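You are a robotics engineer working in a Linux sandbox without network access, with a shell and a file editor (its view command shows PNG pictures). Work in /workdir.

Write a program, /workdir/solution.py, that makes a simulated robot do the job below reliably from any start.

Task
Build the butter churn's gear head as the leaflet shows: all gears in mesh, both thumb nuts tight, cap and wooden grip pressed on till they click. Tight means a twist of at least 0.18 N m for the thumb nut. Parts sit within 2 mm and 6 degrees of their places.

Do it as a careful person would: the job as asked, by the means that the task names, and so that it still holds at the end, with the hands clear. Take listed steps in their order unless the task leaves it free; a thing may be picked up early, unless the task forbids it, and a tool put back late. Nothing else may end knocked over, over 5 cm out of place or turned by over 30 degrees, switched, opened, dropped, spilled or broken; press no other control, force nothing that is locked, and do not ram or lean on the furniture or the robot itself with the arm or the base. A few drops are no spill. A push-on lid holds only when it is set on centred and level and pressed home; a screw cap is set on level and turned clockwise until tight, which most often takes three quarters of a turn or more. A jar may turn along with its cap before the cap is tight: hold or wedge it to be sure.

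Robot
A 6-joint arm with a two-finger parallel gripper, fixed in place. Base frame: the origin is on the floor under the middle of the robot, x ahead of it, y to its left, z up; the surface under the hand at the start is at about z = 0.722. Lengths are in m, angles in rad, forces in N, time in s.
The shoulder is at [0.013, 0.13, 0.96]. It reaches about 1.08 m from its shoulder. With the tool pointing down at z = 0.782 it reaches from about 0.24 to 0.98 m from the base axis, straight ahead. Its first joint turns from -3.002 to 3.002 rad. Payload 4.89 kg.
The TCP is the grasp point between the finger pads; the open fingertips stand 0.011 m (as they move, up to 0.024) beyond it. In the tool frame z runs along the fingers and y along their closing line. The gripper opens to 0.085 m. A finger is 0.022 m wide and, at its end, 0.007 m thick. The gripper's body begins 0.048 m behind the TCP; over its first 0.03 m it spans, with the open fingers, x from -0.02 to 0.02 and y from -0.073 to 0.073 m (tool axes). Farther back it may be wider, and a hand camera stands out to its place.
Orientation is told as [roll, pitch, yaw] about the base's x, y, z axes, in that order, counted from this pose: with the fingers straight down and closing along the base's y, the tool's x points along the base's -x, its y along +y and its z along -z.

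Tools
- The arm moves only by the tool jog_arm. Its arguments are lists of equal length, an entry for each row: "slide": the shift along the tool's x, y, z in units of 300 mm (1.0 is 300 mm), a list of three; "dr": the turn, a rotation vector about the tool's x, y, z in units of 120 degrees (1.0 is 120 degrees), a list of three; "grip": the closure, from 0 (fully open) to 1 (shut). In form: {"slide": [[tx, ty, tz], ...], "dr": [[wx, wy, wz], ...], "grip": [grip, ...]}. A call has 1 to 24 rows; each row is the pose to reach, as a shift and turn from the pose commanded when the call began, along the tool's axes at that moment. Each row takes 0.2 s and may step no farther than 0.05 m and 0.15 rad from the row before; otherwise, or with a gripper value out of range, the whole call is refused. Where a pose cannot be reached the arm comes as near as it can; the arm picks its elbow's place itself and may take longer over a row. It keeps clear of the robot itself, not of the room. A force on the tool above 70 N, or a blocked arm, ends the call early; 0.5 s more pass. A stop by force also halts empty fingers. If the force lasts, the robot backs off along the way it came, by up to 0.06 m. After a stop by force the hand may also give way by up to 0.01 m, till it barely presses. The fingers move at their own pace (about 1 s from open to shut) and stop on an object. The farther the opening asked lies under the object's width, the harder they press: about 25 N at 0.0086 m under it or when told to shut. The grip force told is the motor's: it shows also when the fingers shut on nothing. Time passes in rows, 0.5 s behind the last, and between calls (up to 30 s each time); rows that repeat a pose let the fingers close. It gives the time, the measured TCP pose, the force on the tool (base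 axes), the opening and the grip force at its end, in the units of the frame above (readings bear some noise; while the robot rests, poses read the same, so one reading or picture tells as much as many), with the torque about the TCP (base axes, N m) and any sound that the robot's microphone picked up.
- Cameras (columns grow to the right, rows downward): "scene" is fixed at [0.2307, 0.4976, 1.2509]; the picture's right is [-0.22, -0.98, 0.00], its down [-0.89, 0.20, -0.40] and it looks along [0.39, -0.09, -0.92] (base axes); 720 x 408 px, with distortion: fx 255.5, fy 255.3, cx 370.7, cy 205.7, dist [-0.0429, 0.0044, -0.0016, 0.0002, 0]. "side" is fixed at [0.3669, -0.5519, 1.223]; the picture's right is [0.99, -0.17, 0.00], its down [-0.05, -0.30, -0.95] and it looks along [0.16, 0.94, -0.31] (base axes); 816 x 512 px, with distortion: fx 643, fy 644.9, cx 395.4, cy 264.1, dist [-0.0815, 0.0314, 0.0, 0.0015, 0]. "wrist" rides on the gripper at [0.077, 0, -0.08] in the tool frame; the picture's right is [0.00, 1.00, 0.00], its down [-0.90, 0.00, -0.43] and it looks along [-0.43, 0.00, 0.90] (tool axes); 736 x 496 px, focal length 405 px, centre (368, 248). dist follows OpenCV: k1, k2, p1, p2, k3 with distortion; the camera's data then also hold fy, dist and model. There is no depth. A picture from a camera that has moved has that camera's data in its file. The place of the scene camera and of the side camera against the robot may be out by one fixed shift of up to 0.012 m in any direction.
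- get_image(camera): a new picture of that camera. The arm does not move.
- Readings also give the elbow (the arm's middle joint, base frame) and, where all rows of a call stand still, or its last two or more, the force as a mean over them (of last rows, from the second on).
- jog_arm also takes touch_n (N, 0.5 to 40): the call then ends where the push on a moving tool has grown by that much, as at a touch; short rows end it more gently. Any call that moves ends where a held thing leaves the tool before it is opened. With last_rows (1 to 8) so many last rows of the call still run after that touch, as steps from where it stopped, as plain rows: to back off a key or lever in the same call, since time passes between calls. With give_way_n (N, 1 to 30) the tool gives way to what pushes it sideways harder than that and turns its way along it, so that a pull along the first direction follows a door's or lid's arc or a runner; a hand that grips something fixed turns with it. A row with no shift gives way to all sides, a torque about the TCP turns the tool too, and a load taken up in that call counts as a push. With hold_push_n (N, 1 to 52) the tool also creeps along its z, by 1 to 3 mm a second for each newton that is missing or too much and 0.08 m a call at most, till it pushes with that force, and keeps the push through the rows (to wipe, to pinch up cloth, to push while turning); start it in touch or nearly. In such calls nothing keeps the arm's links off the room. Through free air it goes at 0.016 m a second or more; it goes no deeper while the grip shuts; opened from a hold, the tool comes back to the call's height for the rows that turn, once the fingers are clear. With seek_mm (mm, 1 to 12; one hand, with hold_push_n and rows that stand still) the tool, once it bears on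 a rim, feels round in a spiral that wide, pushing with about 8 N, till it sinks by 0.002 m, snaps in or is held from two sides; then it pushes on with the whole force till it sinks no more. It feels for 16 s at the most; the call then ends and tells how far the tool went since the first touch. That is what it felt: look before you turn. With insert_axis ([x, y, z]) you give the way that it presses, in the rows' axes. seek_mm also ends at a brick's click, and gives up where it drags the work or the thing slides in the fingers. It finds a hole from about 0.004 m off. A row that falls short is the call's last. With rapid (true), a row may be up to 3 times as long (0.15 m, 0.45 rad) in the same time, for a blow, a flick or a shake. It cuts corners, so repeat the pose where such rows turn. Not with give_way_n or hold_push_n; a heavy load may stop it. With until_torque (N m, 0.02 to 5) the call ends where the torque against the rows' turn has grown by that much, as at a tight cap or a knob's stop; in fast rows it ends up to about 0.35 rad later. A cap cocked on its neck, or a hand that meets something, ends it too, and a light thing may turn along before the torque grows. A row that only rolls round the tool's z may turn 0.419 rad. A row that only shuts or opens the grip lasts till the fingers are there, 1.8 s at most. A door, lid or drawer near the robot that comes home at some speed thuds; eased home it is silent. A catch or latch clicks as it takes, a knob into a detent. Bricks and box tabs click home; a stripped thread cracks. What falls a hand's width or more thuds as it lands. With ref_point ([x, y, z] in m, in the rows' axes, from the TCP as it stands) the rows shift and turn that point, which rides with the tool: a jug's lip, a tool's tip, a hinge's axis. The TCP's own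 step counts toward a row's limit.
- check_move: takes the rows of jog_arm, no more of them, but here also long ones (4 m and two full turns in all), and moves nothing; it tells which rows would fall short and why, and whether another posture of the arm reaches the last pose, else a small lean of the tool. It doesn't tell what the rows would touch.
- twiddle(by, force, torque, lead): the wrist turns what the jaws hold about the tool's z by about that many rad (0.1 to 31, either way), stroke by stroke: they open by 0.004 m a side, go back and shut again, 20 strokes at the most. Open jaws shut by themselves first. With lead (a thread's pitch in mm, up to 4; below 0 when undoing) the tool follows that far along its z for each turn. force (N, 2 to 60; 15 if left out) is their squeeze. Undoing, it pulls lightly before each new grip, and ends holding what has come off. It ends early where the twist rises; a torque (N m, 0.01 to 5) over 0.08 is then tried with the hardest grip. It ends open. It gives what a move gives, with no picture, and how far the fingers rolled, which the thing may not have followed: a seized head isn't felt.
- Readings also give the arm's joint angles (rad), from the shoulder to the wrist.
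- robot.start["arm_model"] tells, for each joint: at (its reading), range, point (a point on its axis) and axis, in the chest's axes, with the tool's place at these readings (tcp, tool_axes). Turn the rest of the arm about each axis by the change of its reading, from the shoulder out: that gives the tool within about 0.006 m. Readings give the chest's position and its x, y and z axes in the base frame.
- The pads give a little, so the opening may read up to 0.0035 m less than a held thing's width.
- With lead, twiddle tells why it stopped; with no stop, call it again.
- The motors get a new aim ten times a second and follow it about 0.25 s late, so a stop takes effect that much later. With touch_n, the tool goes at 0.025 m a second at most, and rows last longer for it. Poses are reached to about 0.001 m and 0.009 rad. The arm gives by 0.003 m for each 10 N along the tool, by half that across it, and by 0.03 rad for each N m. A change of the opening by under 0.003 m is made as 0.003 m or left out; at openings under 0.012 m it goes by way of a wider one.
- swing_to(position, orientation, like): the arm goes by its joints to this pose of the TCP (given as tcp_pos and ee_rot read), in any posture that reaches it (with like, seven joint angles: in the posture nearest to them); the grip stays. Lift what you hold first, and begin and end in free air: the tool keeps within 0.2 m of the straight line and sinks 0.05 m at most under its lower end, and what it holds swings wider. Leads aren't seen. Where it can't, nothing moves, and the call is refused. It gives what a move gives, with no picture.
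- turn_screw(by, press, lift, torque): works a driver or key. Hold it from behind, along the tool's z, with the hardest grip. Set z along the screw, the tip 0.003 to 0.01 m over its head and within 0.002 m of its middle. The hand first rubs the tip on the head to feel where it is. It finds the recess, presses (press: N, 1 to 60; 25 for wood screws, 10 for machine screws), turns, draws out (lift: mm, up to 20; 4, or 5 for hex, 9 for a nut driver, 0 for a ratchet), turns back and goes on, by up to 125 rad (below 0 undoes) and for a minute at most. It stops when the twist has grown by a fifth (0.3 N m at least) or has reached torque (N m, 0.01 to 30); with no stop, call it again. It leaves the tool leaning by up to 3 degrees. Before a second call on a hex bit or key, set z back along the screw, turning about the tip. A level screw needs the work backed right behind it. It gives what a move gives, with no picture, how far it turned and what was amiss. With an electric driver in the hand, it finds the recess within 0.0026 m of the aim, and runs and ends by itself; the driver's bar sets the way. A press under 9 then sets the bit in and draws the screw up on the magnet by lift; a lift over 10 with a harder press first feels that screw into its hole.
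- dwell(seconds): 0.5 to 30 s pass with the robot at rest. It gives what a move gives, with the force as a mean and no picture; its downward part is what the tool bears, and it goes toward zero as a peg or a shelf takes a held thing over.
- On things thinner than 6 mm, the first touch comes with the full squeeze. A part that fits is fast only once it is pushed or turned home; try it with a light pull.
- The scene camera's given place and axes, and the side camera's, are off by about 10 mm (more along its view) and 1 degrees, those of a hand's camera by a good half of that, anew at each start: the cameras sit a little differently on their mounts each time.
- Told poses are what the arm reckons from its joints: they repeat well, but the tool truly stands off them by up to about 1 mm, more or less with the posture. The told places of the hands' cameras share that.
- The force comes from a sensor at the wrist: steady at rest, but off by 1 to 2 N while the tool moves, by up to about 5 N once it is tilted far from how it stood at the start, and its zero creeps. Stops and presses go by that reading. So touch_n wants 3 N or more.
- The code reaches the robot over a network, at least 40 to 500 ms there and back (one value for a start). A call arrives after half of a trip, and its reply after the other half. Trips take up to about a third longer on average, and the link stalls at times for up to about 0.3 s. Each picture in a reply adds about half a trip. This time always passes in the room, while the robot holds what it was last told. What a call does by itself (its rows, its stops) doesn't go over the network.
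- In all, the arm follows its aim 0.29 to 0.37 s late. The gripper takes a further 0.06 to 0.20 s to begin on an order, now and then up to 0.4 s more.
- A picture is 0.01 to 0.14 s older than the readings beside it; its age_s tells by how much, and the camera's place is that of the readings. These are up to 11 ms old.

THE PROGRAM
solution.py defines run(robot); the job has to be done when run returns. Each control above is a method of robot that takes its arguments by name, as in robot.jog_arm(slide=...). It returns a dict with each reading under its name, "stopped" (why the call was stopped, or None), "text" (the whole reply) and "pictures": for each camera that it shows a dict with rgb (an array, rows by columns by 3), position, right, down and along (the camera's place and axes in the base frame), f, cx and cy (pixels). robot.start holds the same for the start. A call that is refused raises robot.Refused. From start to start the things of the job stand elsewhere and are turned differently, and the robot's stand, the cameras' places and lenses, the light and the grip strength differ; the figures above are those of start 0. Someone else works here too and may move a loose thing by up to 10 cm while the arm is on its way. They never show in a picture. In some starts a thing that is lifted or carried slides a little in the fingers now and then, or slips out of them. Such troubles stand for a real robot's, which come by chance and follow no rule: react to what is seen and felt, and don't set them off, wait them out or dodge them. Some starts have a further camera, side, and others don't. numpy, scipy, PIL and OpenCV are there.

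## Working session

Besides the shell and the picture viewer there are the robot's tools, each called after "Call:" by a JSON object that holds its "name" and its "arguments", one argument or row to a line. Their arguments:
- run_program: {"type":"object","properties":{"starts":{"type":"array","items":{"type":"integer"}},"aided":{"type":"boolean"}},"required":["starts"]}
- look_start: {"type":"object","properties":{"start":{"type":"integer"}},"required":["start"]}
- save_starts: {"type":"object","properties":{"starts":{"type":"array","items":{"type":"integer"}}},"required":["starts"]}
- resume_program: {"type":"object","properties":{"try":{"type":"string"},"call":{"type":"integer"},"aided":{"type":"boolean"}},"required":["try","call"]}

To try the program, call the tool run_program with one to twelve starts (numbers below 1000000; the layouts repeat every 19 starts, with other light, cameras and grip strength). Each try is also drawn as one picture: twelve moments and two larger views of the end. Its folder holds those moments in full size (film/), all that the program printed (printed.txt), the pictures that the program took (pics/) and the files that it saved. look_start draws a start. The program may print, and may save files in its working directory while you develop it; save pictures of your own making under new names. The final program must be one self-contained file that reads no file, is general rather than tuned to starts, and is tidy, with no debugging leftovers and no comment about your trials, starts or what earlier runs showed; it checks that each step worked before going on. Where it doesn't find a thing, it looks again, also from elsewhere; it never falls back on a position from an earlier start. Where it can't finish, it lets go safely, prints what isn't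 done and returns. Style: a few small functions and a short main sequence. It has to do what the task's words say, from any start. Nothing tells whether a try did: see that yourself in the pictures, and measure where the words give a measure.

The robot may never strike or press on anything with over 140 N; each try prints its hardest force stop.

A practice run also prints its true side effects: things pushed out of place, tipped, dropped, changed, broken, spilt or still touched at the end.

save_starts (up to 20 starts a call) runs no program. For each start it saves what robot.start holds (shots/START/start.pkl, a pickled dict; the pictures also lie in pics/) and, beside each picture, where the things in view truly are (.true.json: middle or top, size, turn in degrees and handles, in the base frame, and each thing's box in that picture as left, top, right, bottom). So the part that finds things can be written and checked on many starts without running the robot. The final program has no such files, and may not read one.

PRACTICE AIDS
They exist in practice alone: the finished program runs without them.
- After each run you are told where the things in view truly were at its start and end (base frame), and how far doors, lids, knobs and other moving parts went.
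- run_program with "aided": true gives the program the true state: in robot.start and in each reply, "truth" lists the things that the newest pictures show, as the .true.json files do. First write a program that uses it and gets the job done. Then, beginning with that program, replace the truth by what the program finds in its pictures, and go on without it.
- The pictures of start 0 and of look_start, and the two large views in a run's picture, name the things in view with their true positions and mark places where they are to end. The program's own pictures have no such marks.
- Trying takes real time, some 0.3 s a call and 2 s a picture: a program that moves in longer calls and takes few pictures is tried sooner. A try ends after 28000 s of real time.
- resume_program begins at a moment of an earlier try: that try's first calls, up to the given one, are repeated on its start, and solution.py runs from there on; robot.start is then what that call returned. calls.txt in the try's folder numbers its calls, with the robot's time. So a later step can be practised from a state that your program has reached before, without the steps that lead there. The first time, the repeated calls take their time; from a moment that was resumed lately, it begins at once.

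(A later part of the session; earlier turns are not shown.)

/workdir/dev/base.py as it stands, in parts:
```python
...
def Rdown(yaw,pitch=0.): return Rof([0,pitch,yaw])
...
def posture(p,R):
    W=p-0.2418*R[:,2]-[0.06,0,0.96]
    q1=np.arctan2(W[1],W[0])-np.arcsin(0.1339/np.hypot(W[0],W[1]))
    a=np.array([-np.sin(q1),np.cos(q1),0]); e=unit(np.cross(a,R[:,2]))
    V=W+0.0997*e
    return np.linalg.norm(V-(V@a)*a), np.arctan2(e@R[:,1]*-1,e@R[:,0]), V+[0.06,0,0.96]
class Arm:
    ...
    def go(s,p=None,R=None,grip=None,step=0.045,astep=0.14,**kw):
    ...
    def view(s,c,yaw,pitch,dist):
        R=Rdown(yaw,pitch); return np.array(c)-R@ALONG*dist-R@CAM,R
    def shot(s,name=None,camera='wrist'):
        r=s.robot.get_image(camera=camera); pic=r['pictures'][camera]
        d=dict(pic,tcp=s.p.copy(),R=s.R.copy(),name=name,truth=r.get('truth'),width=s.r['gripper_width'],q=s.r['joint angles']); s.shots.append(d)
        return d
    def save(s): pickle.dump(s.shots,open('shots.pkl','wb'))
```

View /workdir/pics/a.png

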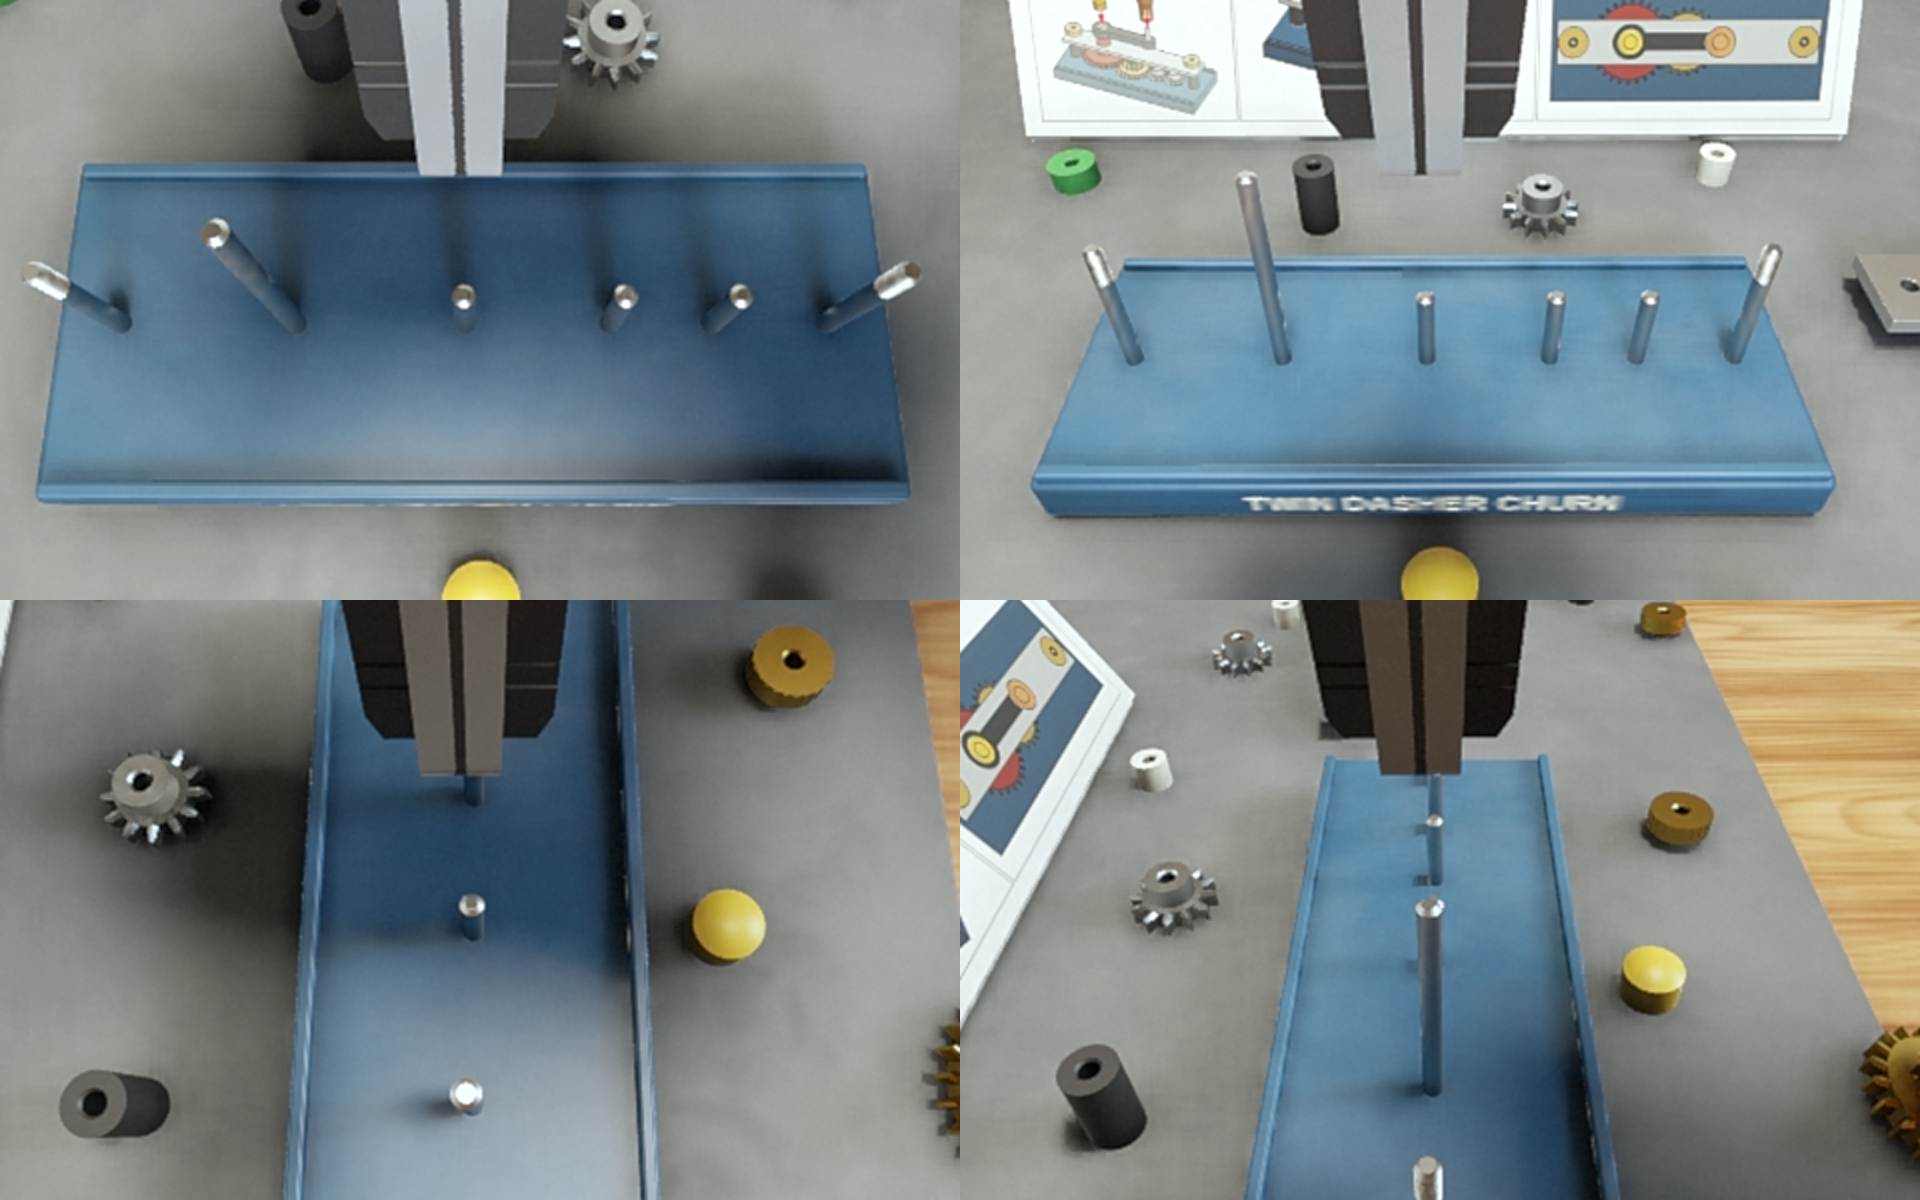

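```bash
cd /workdir; cat > dev/e5.py <<'E'
def run(robot):
    a=Arm(robot)
    a.go([a.p[0],a.p[1],0.98],grip=1)
    for rho,azs in [(0.56,np.linspace(88,0,6)),(0.80,np.linspace(0,84,7))]:
        for az in np.radians(azs):
            a.go([rho*np.cos(az),rho*np.sin(az),0.94],Rdown(az,0.1 if rho<0.7 else 0)); a.go(); a.shot('survey')
    T=a.shots[-1]['truth']+robot.start['truth']+a.shots[-4]['truth']
    c=np.array([t for t in T if t['name']=='gear case'][0]['centre']); c[2]=0.75
    a.go([c[0]-.05,c[1]-.05,0.94],Rdown(0.8))
    for yaw,pitch,dist in [(-80,12,.26),(-30,-12,.29),(20,14,.26),(70,-18,.3),(120,5,.27),(165,14,.26)]:
        p,R=a.view(c,np.radians(yaw),np.radians(pitch),dist)
        if posture(p,R)[0]>0.812 or p[2]<0.88: print('skip',yaw,pitch,p); continue
        a.go(p,R); a.go(); a.shot('case')
    a.save()
E
cat dev/base.py dev/e5.py > solution.py; df -h /workdir | tail -1
```

```text
/dev/vda        252G  1.7G   80G   3% /
```

Call:
{"name": "run_program", "arguments": {
  "starts": [0,1,2,3,4,5,6,7,8,9],
  "aided": true
}}

```text
start 0: the program ran to its end; ended at 71 s after 59 calls; force stops 0; side effects: none; picture: runs/008_start0/film.png
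truly, at the start (base frame, m): gear case middle [0.602, 0.403, 0.778], turned -149.0 degrees; wide bush middle [0.523, 0.665, 0.737], turned -14.0 degrees; pinion middle [0.916, 0.188, 0.739], turned 101.0 degrees; collar middle [0.843, 0.175, 0.738], turned 72.0 degrees; pinion middle [0.511, 0.518, 0.739], turned 61.0 degrees; collar middle [0.846, 0.301, 0.738], turned -123.0 degrees; double gear middle [0.657, 0.653, 0.746], turned -110.0 degrees; drive gear middle [0.286, 0.735, 0.76], turned 111.0 degrees; pillar middle [0.765, 0.341, 0.747], turned 164.0 degrees; pillar middle [0.781, 0.594, 0.747], turned -135.0 degrees; bridge middle [0.865, 0.385, 0.746], turned -45.0 degrees; crank middle [0.358, 0.84, 0.749], turned 95.0 degrees; thumb nut middle [0.706, 0.32, 0.738], turned 148.0 degrees; thumb nut middle [0.743, 0.545, 0.738], turned -119.0 degrees; axle cap middle [0.451, 0.503, 0.735], turned -63.0 degrees; wooden grip middle [0.556, 0.78, 0.744], turned 85.0 degrees
truly, at the end (base frame, m): gear case middle [0.602, 0.403, 0.778], turned -149.0 degrees; wide bush middle [0.523, 0.665, 0.737], turned -14.0 degrees; pinion middle [0.916, 0.188, 0.739], turned 101.0 degrees; collar middle [0.843, 0.175, 0.738], turned 72.0 degrees; pinion middle [0.511, 0.518, 0.739], turned 61.0 degrees; collar middle [0.846, 0.301, 0.738], turned -123.0 degrees; double gear middle [0.657, 0.653, 0.746], turned -110.0 degrees; drive gear middle [0.286, 0.735, 0.76], turned 111.0 degrees; pillar middle [0.765, 0.341, 0.747], turned 164.0 degrees; pillar middle [0.781, 0.594, 0.747], turned -135.0 degrees; bridge middle [0.865, 0.385, 0.746], turned -45.0 degrees; crank middle [0.358, 0.84, 0.749], turned 95.0 degrees; thumb nut middle [0.706, 0.32, 0.738], turned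 148.0 degrees; thumb nut middle [0.743, 0.545, 0.738], turned -119.0 degrees; axle cap middle [0.451, 0.503, 0.735], turned -63.0 degrees; wooden grip middle [0.556, 0.78, 0.744], turned 85.0 degrees

start 1: the program ran to its end; ended at 79 s after 59 calls; force stops 0; side effects: none; picture: runs/008_start1/film.png
truly, at the start (base frame, m): gear case middle [0.564, 0.353, 0.779], turned -144.0 degrees; wide bush middle [0.666, 0.263, 0.737], turned 137.0 degrees; pinion middle [0.931, 0.048, 0.739], turned 43.0 degrees; collar middle [0.735, 0.093, 0.738], turned -96.0 degrees; pinion middle [0.788, 0.054, 0.739], turned 14.0 degrees; collar middle [0.631, 0.176, 0.729], turned 171.0 degrees; double gear middle [0.356, 0.6, 0.746], turned 46.0 degrees; drive gear middle [0.511, 0.689, 0.76], turned -36.0 degrees; pillar middle [0.942, 0.3, 0.747], turned -46.0 degrees; pillar middle [0.651, 0.216, 0.747], turned -123.0 degrees; bridge middle [0.901, 0.208, 0.746], turned -45.0 degrees; crank middle [0.598, 0.556, 0.749], turned -127.0 degrees; thumb nut middle [0.59, 0.224, 0.732], turned 61.0 degrees; thumb nut middle [0.999, 0.098, 0.738], turned -41.0 degrees; axle cap middle [0.356, 0.701, 0.739], turned 177.0 degrees; wooden grip middle [0.49, 0.58, 0.744], turned -31.0 degrees
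truly, at the end (base frame, m): gear case middle [0.564, 0.353, 0.779], turned -144.0 degrees; wide bush middle [0.666, 0.263, 0.737], turned 137.0 degrees; pinion middle [0.931, 0.048, 0.739], turned 43.0 degrees; collar middle [0.735, 0.093, 0.738], turned -96.0 degrees; pinion middle [0.788, 0.054, 0.739], turned 14.0 degrees; collar middle [0.631, 0.176, 0.729], turned 171.0 degrees; double gear middle [0.356, 0.6, 0.746], turned 46.0 degrees; drive gear middle [0.511, 0.689, 0.76], turned -36.0 degrees; pillar middle [0.942, 0.3, 0.747], turned -46.0 degrees; pillar middle [0.651, 0.216, 0.747], turned -123.0 degrees; bridge middle [0.901, 0.208, 0.746], turned -45.0 degrees; crank middle [0.598, 0.556, 0.749], turned -127.0 degrees; thumb nut middle [0.59, 0.224, 0.732], turned 61.0 degrees; thumb nut middle [0.999, 0.098, 0.738], turned -41.0 degrees; axle cap middle [0.356, 0.701, 0.739], turned 177.0 degrees; wooden grip middle [0.49, 0.58, 0.744], turned -31.0 degrees

start 2: the program ran to its end; ended at 76 s after 59 calls; force stops 0; side effects: none; picture: runs/008_start2/film.png
truly, at the start (base frame, m): gear case middle [0.589, 0.422, 0.781], turned 142.0 degrees; wide bush middle [0.377, 0.639, 0.737], turned 165.0 degrees; pinion middle [0.567, 0.176, 0.735], turned 156.0 degrees; collar middle [0.77, 0.16, 0.738], turned -132.0 degrees; pinion middle [0.78, 0.02, 0.739], turned 98.0 degrees; collar middle [0.853, 0.091, 0.738], turned -93.0 degrees; double gear middle [0.34, 0.49, 0.746], turned -63.0 degrees; drive gear middle [0.37, 0.746, 0.76], turned -133.0 degrees; pillar middle [0.59, 0.287, 0.747], turned 168.0 degrees; pillar middle [0.685, 0.198, 0.747], turned -163.0 degrees; bridge middle [0.81, 0.235, 0.746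], turned -45.0 degrees; crank middle [0.244, 0.586, 0.749], turned 42.0 degrees; thumb nut middle [0.827, 0.314, 0.738], turned 129.0 degrees; thumb nut middle [0.872, 0.284, 0.738], turned 39.0 degrees; axle cap middle [0.708, 0.444, 0.739], turned -81.0 degrees; wooden grip middle [0.359, 0.386, 0.741], turned -92.0 degrees
truly, at the end (base frame, m): gear case middle [0.589, 0.422, 0.781], turned 142.0 degrees; wide bush middle [0.377, 0.639, 0.737], turned 165.0 degrees; pinion middle [0.567, 0.176, 0.735], turned 156.0 degrees; collar middle [0.77, 0.16, 0.738], turned -132.0 degrees; pinion middle [0.78, 0.02, 0.739], turned 98.0 degrees; collar middle [0.853, 0.091, 0.738], turned -93.0 degrees; double gear middle [0.34, 0.49, 0.746], turned -63.0 degrees; drive gear middle [0.37, 0.746, 0.76], turned -133.0 degrees; pillar middle [0.59, 0.287, 0.747], turned 168.0 degrees; pillar middle [0.685, 0.198, 0.747], turned -163.0 degrees; bridge middle [0.81, 0.235, 0.746], turned -45.0 degrees; crank middle [0.244, 0.586, 0.749], turned 42.0 degrees; thumb nut middle [0.827, 0.314, 0.738], turned 129.0 degrees; thumb nut middle [0.872, 0.284, 0.738], turned 39.0 degrees; axle cap middle [0.708, 0.444, 0.739], turned -81.0 degrees; wooden grip middle [0.359, 0.386, 0.741], turned -92.0 degrees

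start 3: the program ran to its end; ended at 87 s after 59 calls; force stops 0; side effects: none; picture: runs/008_start3/film.png
truly, at the start (base frame, m): gear case middle [0.632, 0.42, 0.781], turned -45.0 degrees; wide bush middle [0.536, 0.395, 0.737], turned 53.0 degrees; pinion middle [0.647, 0.165, 0.736], turned 88.0 degrees; collar middle [0.58, 0.227, 0.729], turned 57.0 degrees; pinion middle [0.772, 0.047, 0.738], turned -149.0 degrees; collar middle [0.714, 0.095, 0.729], turned 51.0 degrees; double gear middle [0.292, 0.588, 0.746], turned 34.0 degrees; drive gear middle [0.445, 0.453, 0.76], turned 32.0 degrees; pillar middle [0.803, 0.218, 0.747], turned -71.0 degrees; pillar middle [0.802, 0.115, 0.747], turned -92.0 degrees; bridge middle [0.865, 0.243, 0.746], turned -45.0 degrees; crank middle [0.225, 0.632, 0.749], turned -134.0 degrees; thumb nut middle [0.902, 0.277, 0.738], turned -126.0 degrees; thumb nut middle [0.858, 0.333, 0.738], turned 1.0 degrees; axle cap middle [0.409, 0.674, 0.739], turned 180.0 degrees; wooden grip middle [0.333, 0.482, 0.74], turned -167.0 degrees
truly, at the end (base frame, m): gear case middle [0.632, 0.42, 0.781], turned -45.0 degrees; wide bush middle [0.536, 0.395, 0.737], turned 53.0 degrees; pinion middle [0.647, 0.165, 0.736], turned 88.0 degrees; collar middle [0.58, 0.227, 0.729], turned 57.0 degrees; pinion middle [0.772, 0.047, 0.738], turned -149.0 degrees; collar middle [0.714, 0.095, 0.729], turned 51.0 degrees; double gear middle [0.292, 0.588, 0.746], turned 34.0 degrees; drive gear middle [0.445, 0.453, 0.76], turned 32.0 degrees; pillar middle [0.803, 0.218, 0.747], turned -71.0 degrees; pillar middle [0.802, 0.115, 0.747], turned -92.0 degrees; bridge middle [0.865, 0.243, 0.746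], turned -45.0 degrees; crank middle [0.225, 0.632, 0.749], turned -134.0 degrees; thumb nut middle [0.902, 0.277, 0.738], turned -126.0 degrees; thumb nut middle [0.858, 0.333, 0.738], turned 1.0 degrees; axle cap middle [0.409, 0.674, 0.739], turned 180.0 degrees; wooden grip middle [0.333, 0.482, 0.74], turned -167.0 degrees

start 4: the program ran to its end; ended at 84 s after 59 calls; force stops 0; side effects: none; picture: runs/008_start4/film.png
truly, at the start (base frame, m): gear case middle [0.64, 0.48, 0.781], turned -52.0 degrees; wide bush middle [0.507, 0.662, 0.737], turned -124.0 degrees; pinion middle [0.711, 0.177, 0.739], turned 132.0 degrees; collar middle [0.947, 0.129, 0.738], turned 84.0 degrees; pinion middle [0.9, 0.35, 0.739], turned 22.0 degrees; collar middle [0.964, 0.323, 0.738], turned 47.0 degrees; double gear middle [0.341, 0.57, 0.746], turned -68.0 degrees; drive gear middle [0.307, 0.7, 0.76], turned 180.0 degrees; pillar middle [0.748, 0.317, 0.747], turned -61.0 degrees; pillar middle [0.989, 0.241, 0.747], turned -67.0 degrees; bridge middle [0.892, 0.27, 0.746], turned -46.0 degrees; crank middle [0.467, 0.781, 0.749], turned -166.0 degrees; thumb nut middle [0.564, 0.395, 0.738], turned 148.0 degrees; thumb nut middle [0.872, 0.126, 0.738], turned 82.0 degrees; axle cap middle [0.44, 0.575, 0.739], turned 109.0 degrees; wooden grip middle [0.614, 0.69, 0.744], turned 6.0 degrees
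truly, at the end (base frame, m): gear case middle [0.64, 0.48, 0.781], turned -52.0 degrees; wide bush middle [0.507, 0.662, 0.737], turned -124.0 degrees; pinion middle [0.711, 0.177, 0.739], turned 132.0 degrees; collar middle [0.947, 0.129, 0.738], turned 84.0 degrees; pinion middle [0.9, 0.35, 0.739], turned 22.0 degrees; collar middle [0.964, 0.323, 0.738], turned 47.0 degrees; double gear middle [0.341, 0.57, 0.746], turned -68.0 degrees; drive gear middle [0.307, 0.7, 0.76], turned 180.0 degrees; pillar middle [0.748, 0.317, 0.747], turned -61.0 degrees; pillar middle [0.989, 0.241, 0.747], turned -67.0 degrees; bridge middle [0.892, 0.27, 0.746], turned -46.0 degrees; crank middle [0.467, 0.781, 0.749], turned -166.0 degrees; thumb nut middle [0.564, 0.395, 0.738], turned 148.0 degrees; thumb nut middle [0.872, 0.126, 0.738], turned 82.0 degrees; axle cap middle [0.44, 0.575, 0.739], turned 109.0 degrees; wooden grip middle [0.614, 0.69, 0.744], turned 6.0 degrees

start 5: the program ran to its end; ended at 83 s after 59 calls; force stops 0; side effects: none; picture: runs/008_start5/film.png
truly, at the start (base frame, m): gear case middle [0.564, 0.398, 0.781], turned -134.0 degrees; wide bush middle [0.585, 0.579, 0.737], turned -96.0 degrees; pinion middle [0.554, 0.259, 0.739], turned -148.0 degrees; collar middle [0.786, 0.335, 0.738], turned -67.0 degrees; pinion middle [0.858, 0.061, 0.739], turned 40.0 degrees; collar middle [0.578, 0.152, 0.73], turned -46.0 degrees; double gear middle [0.367, 0.466, 0.746], turned 63.0 degrees; drive gear middle [0.185, 0.652, 0.76], turned 46.0 degrees; pillar middle [0.885, 0.25, 0.747], turned 133.0 degrees; pillar middle [0.733, 0.023, 0.747], turned -88.0 degrees; bridge middle [0.795, 0.243, 0.746],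 turned -45.0 degrees; crank middle [0.282, 0.746, 0.749], turned 136.0 degrees; thumb nut middle [0.643, 0.233, 0.738], turned -17.0 degrees; thumb nut middle [0.635, 0.105, 0.73], turned 30.0 degrees; axle cap middle [0.352, 0.562, 0.739], turned -60.0 degrees; wooden grip middle [0.214, 0.566, 0.744], turned -152.0 degrees
truly, at the end (base frame, m): gear case middle [0.564, 0.398, 0.781], turned -134.0 degrees; wide bush middle [0.585, 0.579, 0.737], turned -96.0 degrees; pinion middle [0.554, 0.259, 0.739], turned -148.0 degrees; collar middle [0.786, 0.335, 0.738], turned -67.0 degrees; pinion middle [0.858, 0.061, 0.739], turned 40.0 degrees; collar middle [0.578, 0.152, 0.73], turned -46.0 degrees; double gear middle [0.367, 0.466, 0.746], turned 63.0 degrees; drive gear middle [0.185, 0.652, 0.76], turned 46.0 degrees; pillar middle [0.885, 0.25, 0.747], turned 133.0 degrees; pillar middle [0.733, 0.023, 0.747], turned -88.0 degrees; bridge middle [0.795, 0.243, 0.746], turned -45.0 degrees; crank middle [0.282, 0.746, 0.749], turned 136.0 degrees; thumb nut middle [0.643, 0.233, 0.738], turned -17.0 degrees; thumb nut middle [0.635, 0.105, 0.73], turned 30.0 degrees; axle cap middle [0.352, 0.562, 0.739], turned -60.0 degrees; wooden grip middle [0.214, 0.566, 0.744], turned -152.0 degrees

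start 6: the program ran to its end; ended at 69 s after 59 calls; force stops 0; side effects: none; picture: runs/008_start6/film.png
truly, at the start (base frame, m): gear case middle [0.559, 0.432, 0.781], turned -153.0 degrees; wide bush middle [0.479, 0.269, 0.732], turned 143.0 degrees; pinion middle [0.696, 0.191, 0.739], turned -21.0 degrees; collar middle [0.738, 0.068, 0.738], turned 52.0 degrees; pinion middle [0.835, 0.108, 0.739], turned -32.0 degrees; collar middle [0.621, 0.118, 0.729], turned -114.0 degrees; double gear middle [0.439, 0.669, 0.746], turned -51.0 degrees; drive gear middle [0.205, 0.676, 0.76], turned 33.0 degrees; pillar middle [0.37, 0.485, 0.747], turned -149.0 degrees; pillar middle [0.812, 0.312, 0.747], turned 69.0 degrees; bridge middle [0.771, 0.275, 0.746], turned -45.0 degrees; crank middle [0.254, 0.761, 0.749], turned -25.0 degrees; thumb nut middle [0.761, 0.413, 0.738], turned -17.0 degrees; thumb nut middle [0.572, 0.194, 0.738], turned 122.0 degrees; axle cap middle [0.572, 0.613, 0.739], turned 125.0 degrees; wooden grip middle [0.351, 0.73, 0.744], turned -166.0 degrees
truly, at the end (base frame, m): gear case middle [0.559, 0.432, 0.781], turned -153.0 degrees; wide bush middle [0.479, 0.269, 0.732], turned 143.0 degrees; pinion middle [0.696, 0.191, 0.739], turned -21.0 degrees; collar middle [0.738, 0.068, 0.738], turned 52.0 degrees; pinion middle [0.835, 0.108, 0.739], turned -32.0 degrees; collar middle [0.621, 0.118, 0.729], turned -114.0 degrees; double gear middle [0.439, 0.669, 0.746], turned -51.0 degrees; drive gear middle [0.205, 0.676, 0.76], turned 33.0 degrees; pillar middle [0.37, 0.485, 0.747], turned -149.0 degrees; pillar middle [0.812, 0.312, 0.747], turned 69.0 degrees; bridge middle [0.771,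 0.275, 0.746], turned -45.0 degrees; crank middle [0.254, 0.761, 0.749], turned -25.0 degrees; thumb nut middle [0.761, 0.413, 0.738], turned -17.0 degrees; thumb nut middle [0.572, 0.194, 0.738], turned 122.0 degrees; axle cap middle [0.572, 0.613, 0.739], turned 125.0 degrees; wooden grip middle [0.351, 0.73, 0.744], turned -166.0 degrees

start 7: the program ran to its end; ended at 68 s after 59 calls; force stops 0; side effects: none; picture: runs/008_start7/film.png
truly, at the start (base frame, m): gear case middle [0.508, 0.414, 0.779], turned -158.0 degrees; wide bush middle [0.476, 0.673, 0.737], turned 56.0 degrees; pinion middle [0.95, 0.258, 0.739], turned -14.0 degrees; collar middle [0.879, 0.16, 0.738], turned -131.0 degrees; pinion middle [0.752, 0.489, 0.739], turned -154.0 degrees; collar middle [0.811, 0.21, 0.738], turned 149.0 degrees; double gear middle [0.366, 0.493, 0.746], turned 21.0 degrees; drive gear middle [0.432, 0.739, 0.76], turned -112.0 degrees; pillar middle [0.622, 0.349, 0.747], turned -35.0 degrees; pillar middle [0.646, 0.559, 0.747], turned 2.0 degrees; bridge middle [0.86, 0.262, 0.746], turned -44.0 degrees; crank middle [0.27, 0.717, 0.749], turned -125.0 degrees; thumb nut middle [0.854, 0.03, 0.738], turned -8.0 degrees; thumb nut middle [0.596, 0.291, 0.738], turned 94.0 degrees; axle cap middle [0.721, 0.43, 0.739], turned -69.0 degrees; wooden grip middle [0.224, 0.588, 0.741], turned -92.0 degrees
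truly, at the end (base frame, m): gear case middle [0.508, 0.414, 0.779], turned -158.0 degrees; wide bush middle [0.476, 0.673, 0.737], turned 56.0 degrees; pinion middle [0.95, 0.258, 0.739], turned -14.0 degrees; collar middle [0.879, 0.16, 0.738], turned -131.0 degrees; pinion middle [0.752, 0.489, 0.739], turned -154.0 degrees; collar middle [0.811, 0.21, 0.738], turned 149.0 degrees; double gear middle [0.366, 0.493, 0.746], turned 21.0 degrees; drive gear middle [0.432, 0.739, 0.76], turned -112.0 degrees; pillar middle [0.622, 0.349, 0.747], turned -35.0 degrees; pillar middle [0.646, 0.559, 0.747], turned 2.0 degrees; bridge middle [0.86, 0.262, 0.746], turned -44.0 degrees; crank middle [0.27, 0.717, 0.749], turned -125.0 degrees; thumb nut middle [0.854, 0.03, 0.738], turned -8.0 degrees; thumb nut middle [0.596, 0.291, 0.738], turned 94.0 degrees; axle cap middle [0.721, 0.43, 0.739], turned -69.0 degrees; wooden grip middle [0.224, 0.588, 0.741], turned -92.0 degrees

start 8: the program ran to its end; ended at 79 s after 59 calls; force stops 0; side effects: none; picture: runs/008_start8/film.png
truly, at the start (base frame, m): gear case middle [0.502, 0.467, 0.781], turned -122.0 degrees; wide bush middle [0.675, 0.356, 0.737], turned -36.0 degrees; pinion middle [0.831, 0.097, 0.739], turned -149.0 degrees; collar middle [0.642, 0.198, 0.738], turned 24.0 degrees; pinion middle [0.753, 0.475, 0.739], turned 63.0 degrees; collar middle [0.651, 0.381, 0.738], turned -156.0 degrees; double gear middle [0.346, 0.607, 0.746], turned -10.0 degrees; drive gear middle [0.444, 0.75, 0.76], turned 62.0 degrees; pillar middle [0.795, 0.427, 0.747], turned -118.0 degrees; pillar middle [0.674, 0.539, 0.747], turned -44.0 degrees; bridge middle [0.83, 0.279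, 0.746], turned -45.0 degrees; crank middle [0.238, 0.737, 0.749], turned 36.0 degrees; thumb nut middle [0.605, 0.269, 0.738], turned -154.0 degrees; thumb nut middle [0.579, 0.231, 0.73], turned 127.0 degrees; axle cap middle [0.232, 0.576, 0.73], turned 131.0 degrees; wooden grip middle [0.655, 0.462, 0.744], turned 158.0 degrees
truly, at the end (base frame, m): gear case middle [0.502, 0.467, 0.781], turned -122.0 degrees; wide bush middle [0.675, 0.356, 0.737], turned -36.0 degrees; pinion middle [0.831, 0.097, 0.739], turned -149.0 degrees; collar middle [0.642, 0.198, 0.738], turned 24.0 degrees; pinion middle [0.753, 0.475, 0.739], turned 63.0 degrees; collar middle [0.651, 0.381, 0.738], turned -156.0 degrees; double gear middle [0.346, 0.607, 0.746], turned -10.0 degrees; drive gear middle [0.444, 0.75, 0.76], turned 62.0 degrees; pillar middle [0.795, 0.427, 0.747], turned -118.0 degrees; pillar middle [0.674, 0.539, 0.747], turned -44.0 degrees; bridge middle [0.83, 0.279, 0.746], turned -45.0 degrees; crank middle [0.238, 0.737, 0.749], turned 36.0 degrees; thumb nut middle [0.605, 0.269, 0.738], turned -154.0 degrees; thumb nut middle [0.579, 0.231, 0.73], turned 127.0 degrees; axle cap middle [0.232, 0.576, 0.73], turned 131.0 degrees; wooden grip middle [0.655, 0.462, 0.744], turned 158.0 degrees

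start 9: the program ran to its end; ended at 80 s after 59 calls; force stops 0; side effects: none; picture: runs/008_start9/film.png
truly, at the start (base frame, m): gear case middle [0.605, 0.439, 0.781], turned -45.0 degrees; wide bush middle [0.579, 0.658, 0.737], turned -166.0 degrees; pinion middle [0.715, 0.48, 0.739], turned -102.0 degrees; collar middle [0.798, 0.439, 0.738], turned -118.0 degrees; pinion middle [0.866, 0.339, 0.739], turned -53.0 degrees; collar middle [0.89, 0.288, 0.738], turned 37.0 degrees; double gear middle [0.45, 0.352, 0.744], turned 3.0 degrees; drive gear middle [0.239, 0.559, 0.757], turned 163.0 degrees; pillar middle [0.777, 0.129, 0.747], turned 58.0 degrees; pillar middle [0.641, 0.548, 0.747], turned 141.0 degrees; bridge middle [0.838, 0.26, 0.746], turned -45.0 degrees; crank middle [0.364, 0.758, 0.749], turned -172.0 degrees; thumb nut middle [0.712, 0.132, 0.738], turned 68.0 degrees; thumb nut middle [0.595, 0.296, 0.738], turned 43.0 degrees; axle cap middle [0.551, 0.382, 0.739], turned -167.0 degrees; wooden grip middle [0.415, 0.421, 0.744], turned -131.0 degrees
truly, at the end (base frame, m): gear case middle [0.605, 0.439, 0.781], turned -45.0 degrees; wide bush middle [0.579, 0.658, 0.737], turned -166.0 degrees; pinion middle [0.715, 0.48, 0.739], turned -102.0 degrees; collar middle [0.798, 0.439, 0.738], turned -118.0 degrees; pinion middle [0.866, 0.339, 0.739], turned -53.0 degrees; collar middle [0.89, 0.288, 0.738], turned 37.0 degrees; double gear middle [0.45, 0.352, 0.744], turned 3.0 degrees; drive gear middle [0.239, 0.559, 0.757], turned 163.0 degrees; pillar middle [0.777, 0.129, 0.747], turned 58.0 degrees; pillar middle [0.641, 0.548, 0.747], turned 141.0 degrees; bridge middle [0.838, 0.26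, 0.746], turned -45.0 degrees; crank middle [0.364, 0.758, 0.749], turned -172.0 degrees; thumb nut middle [0.712, 0.132, 0.738], turned 68.0 degrees; thumb nut middle [0.595, 0.296, 0.738], turned 43.0 degrees; axle cap middle [0.551, 0.382, 0.739], turned -167.0 degrees; wooden grip middle [0.415, 0.421, 0.744], turned -131.0 degrees
```

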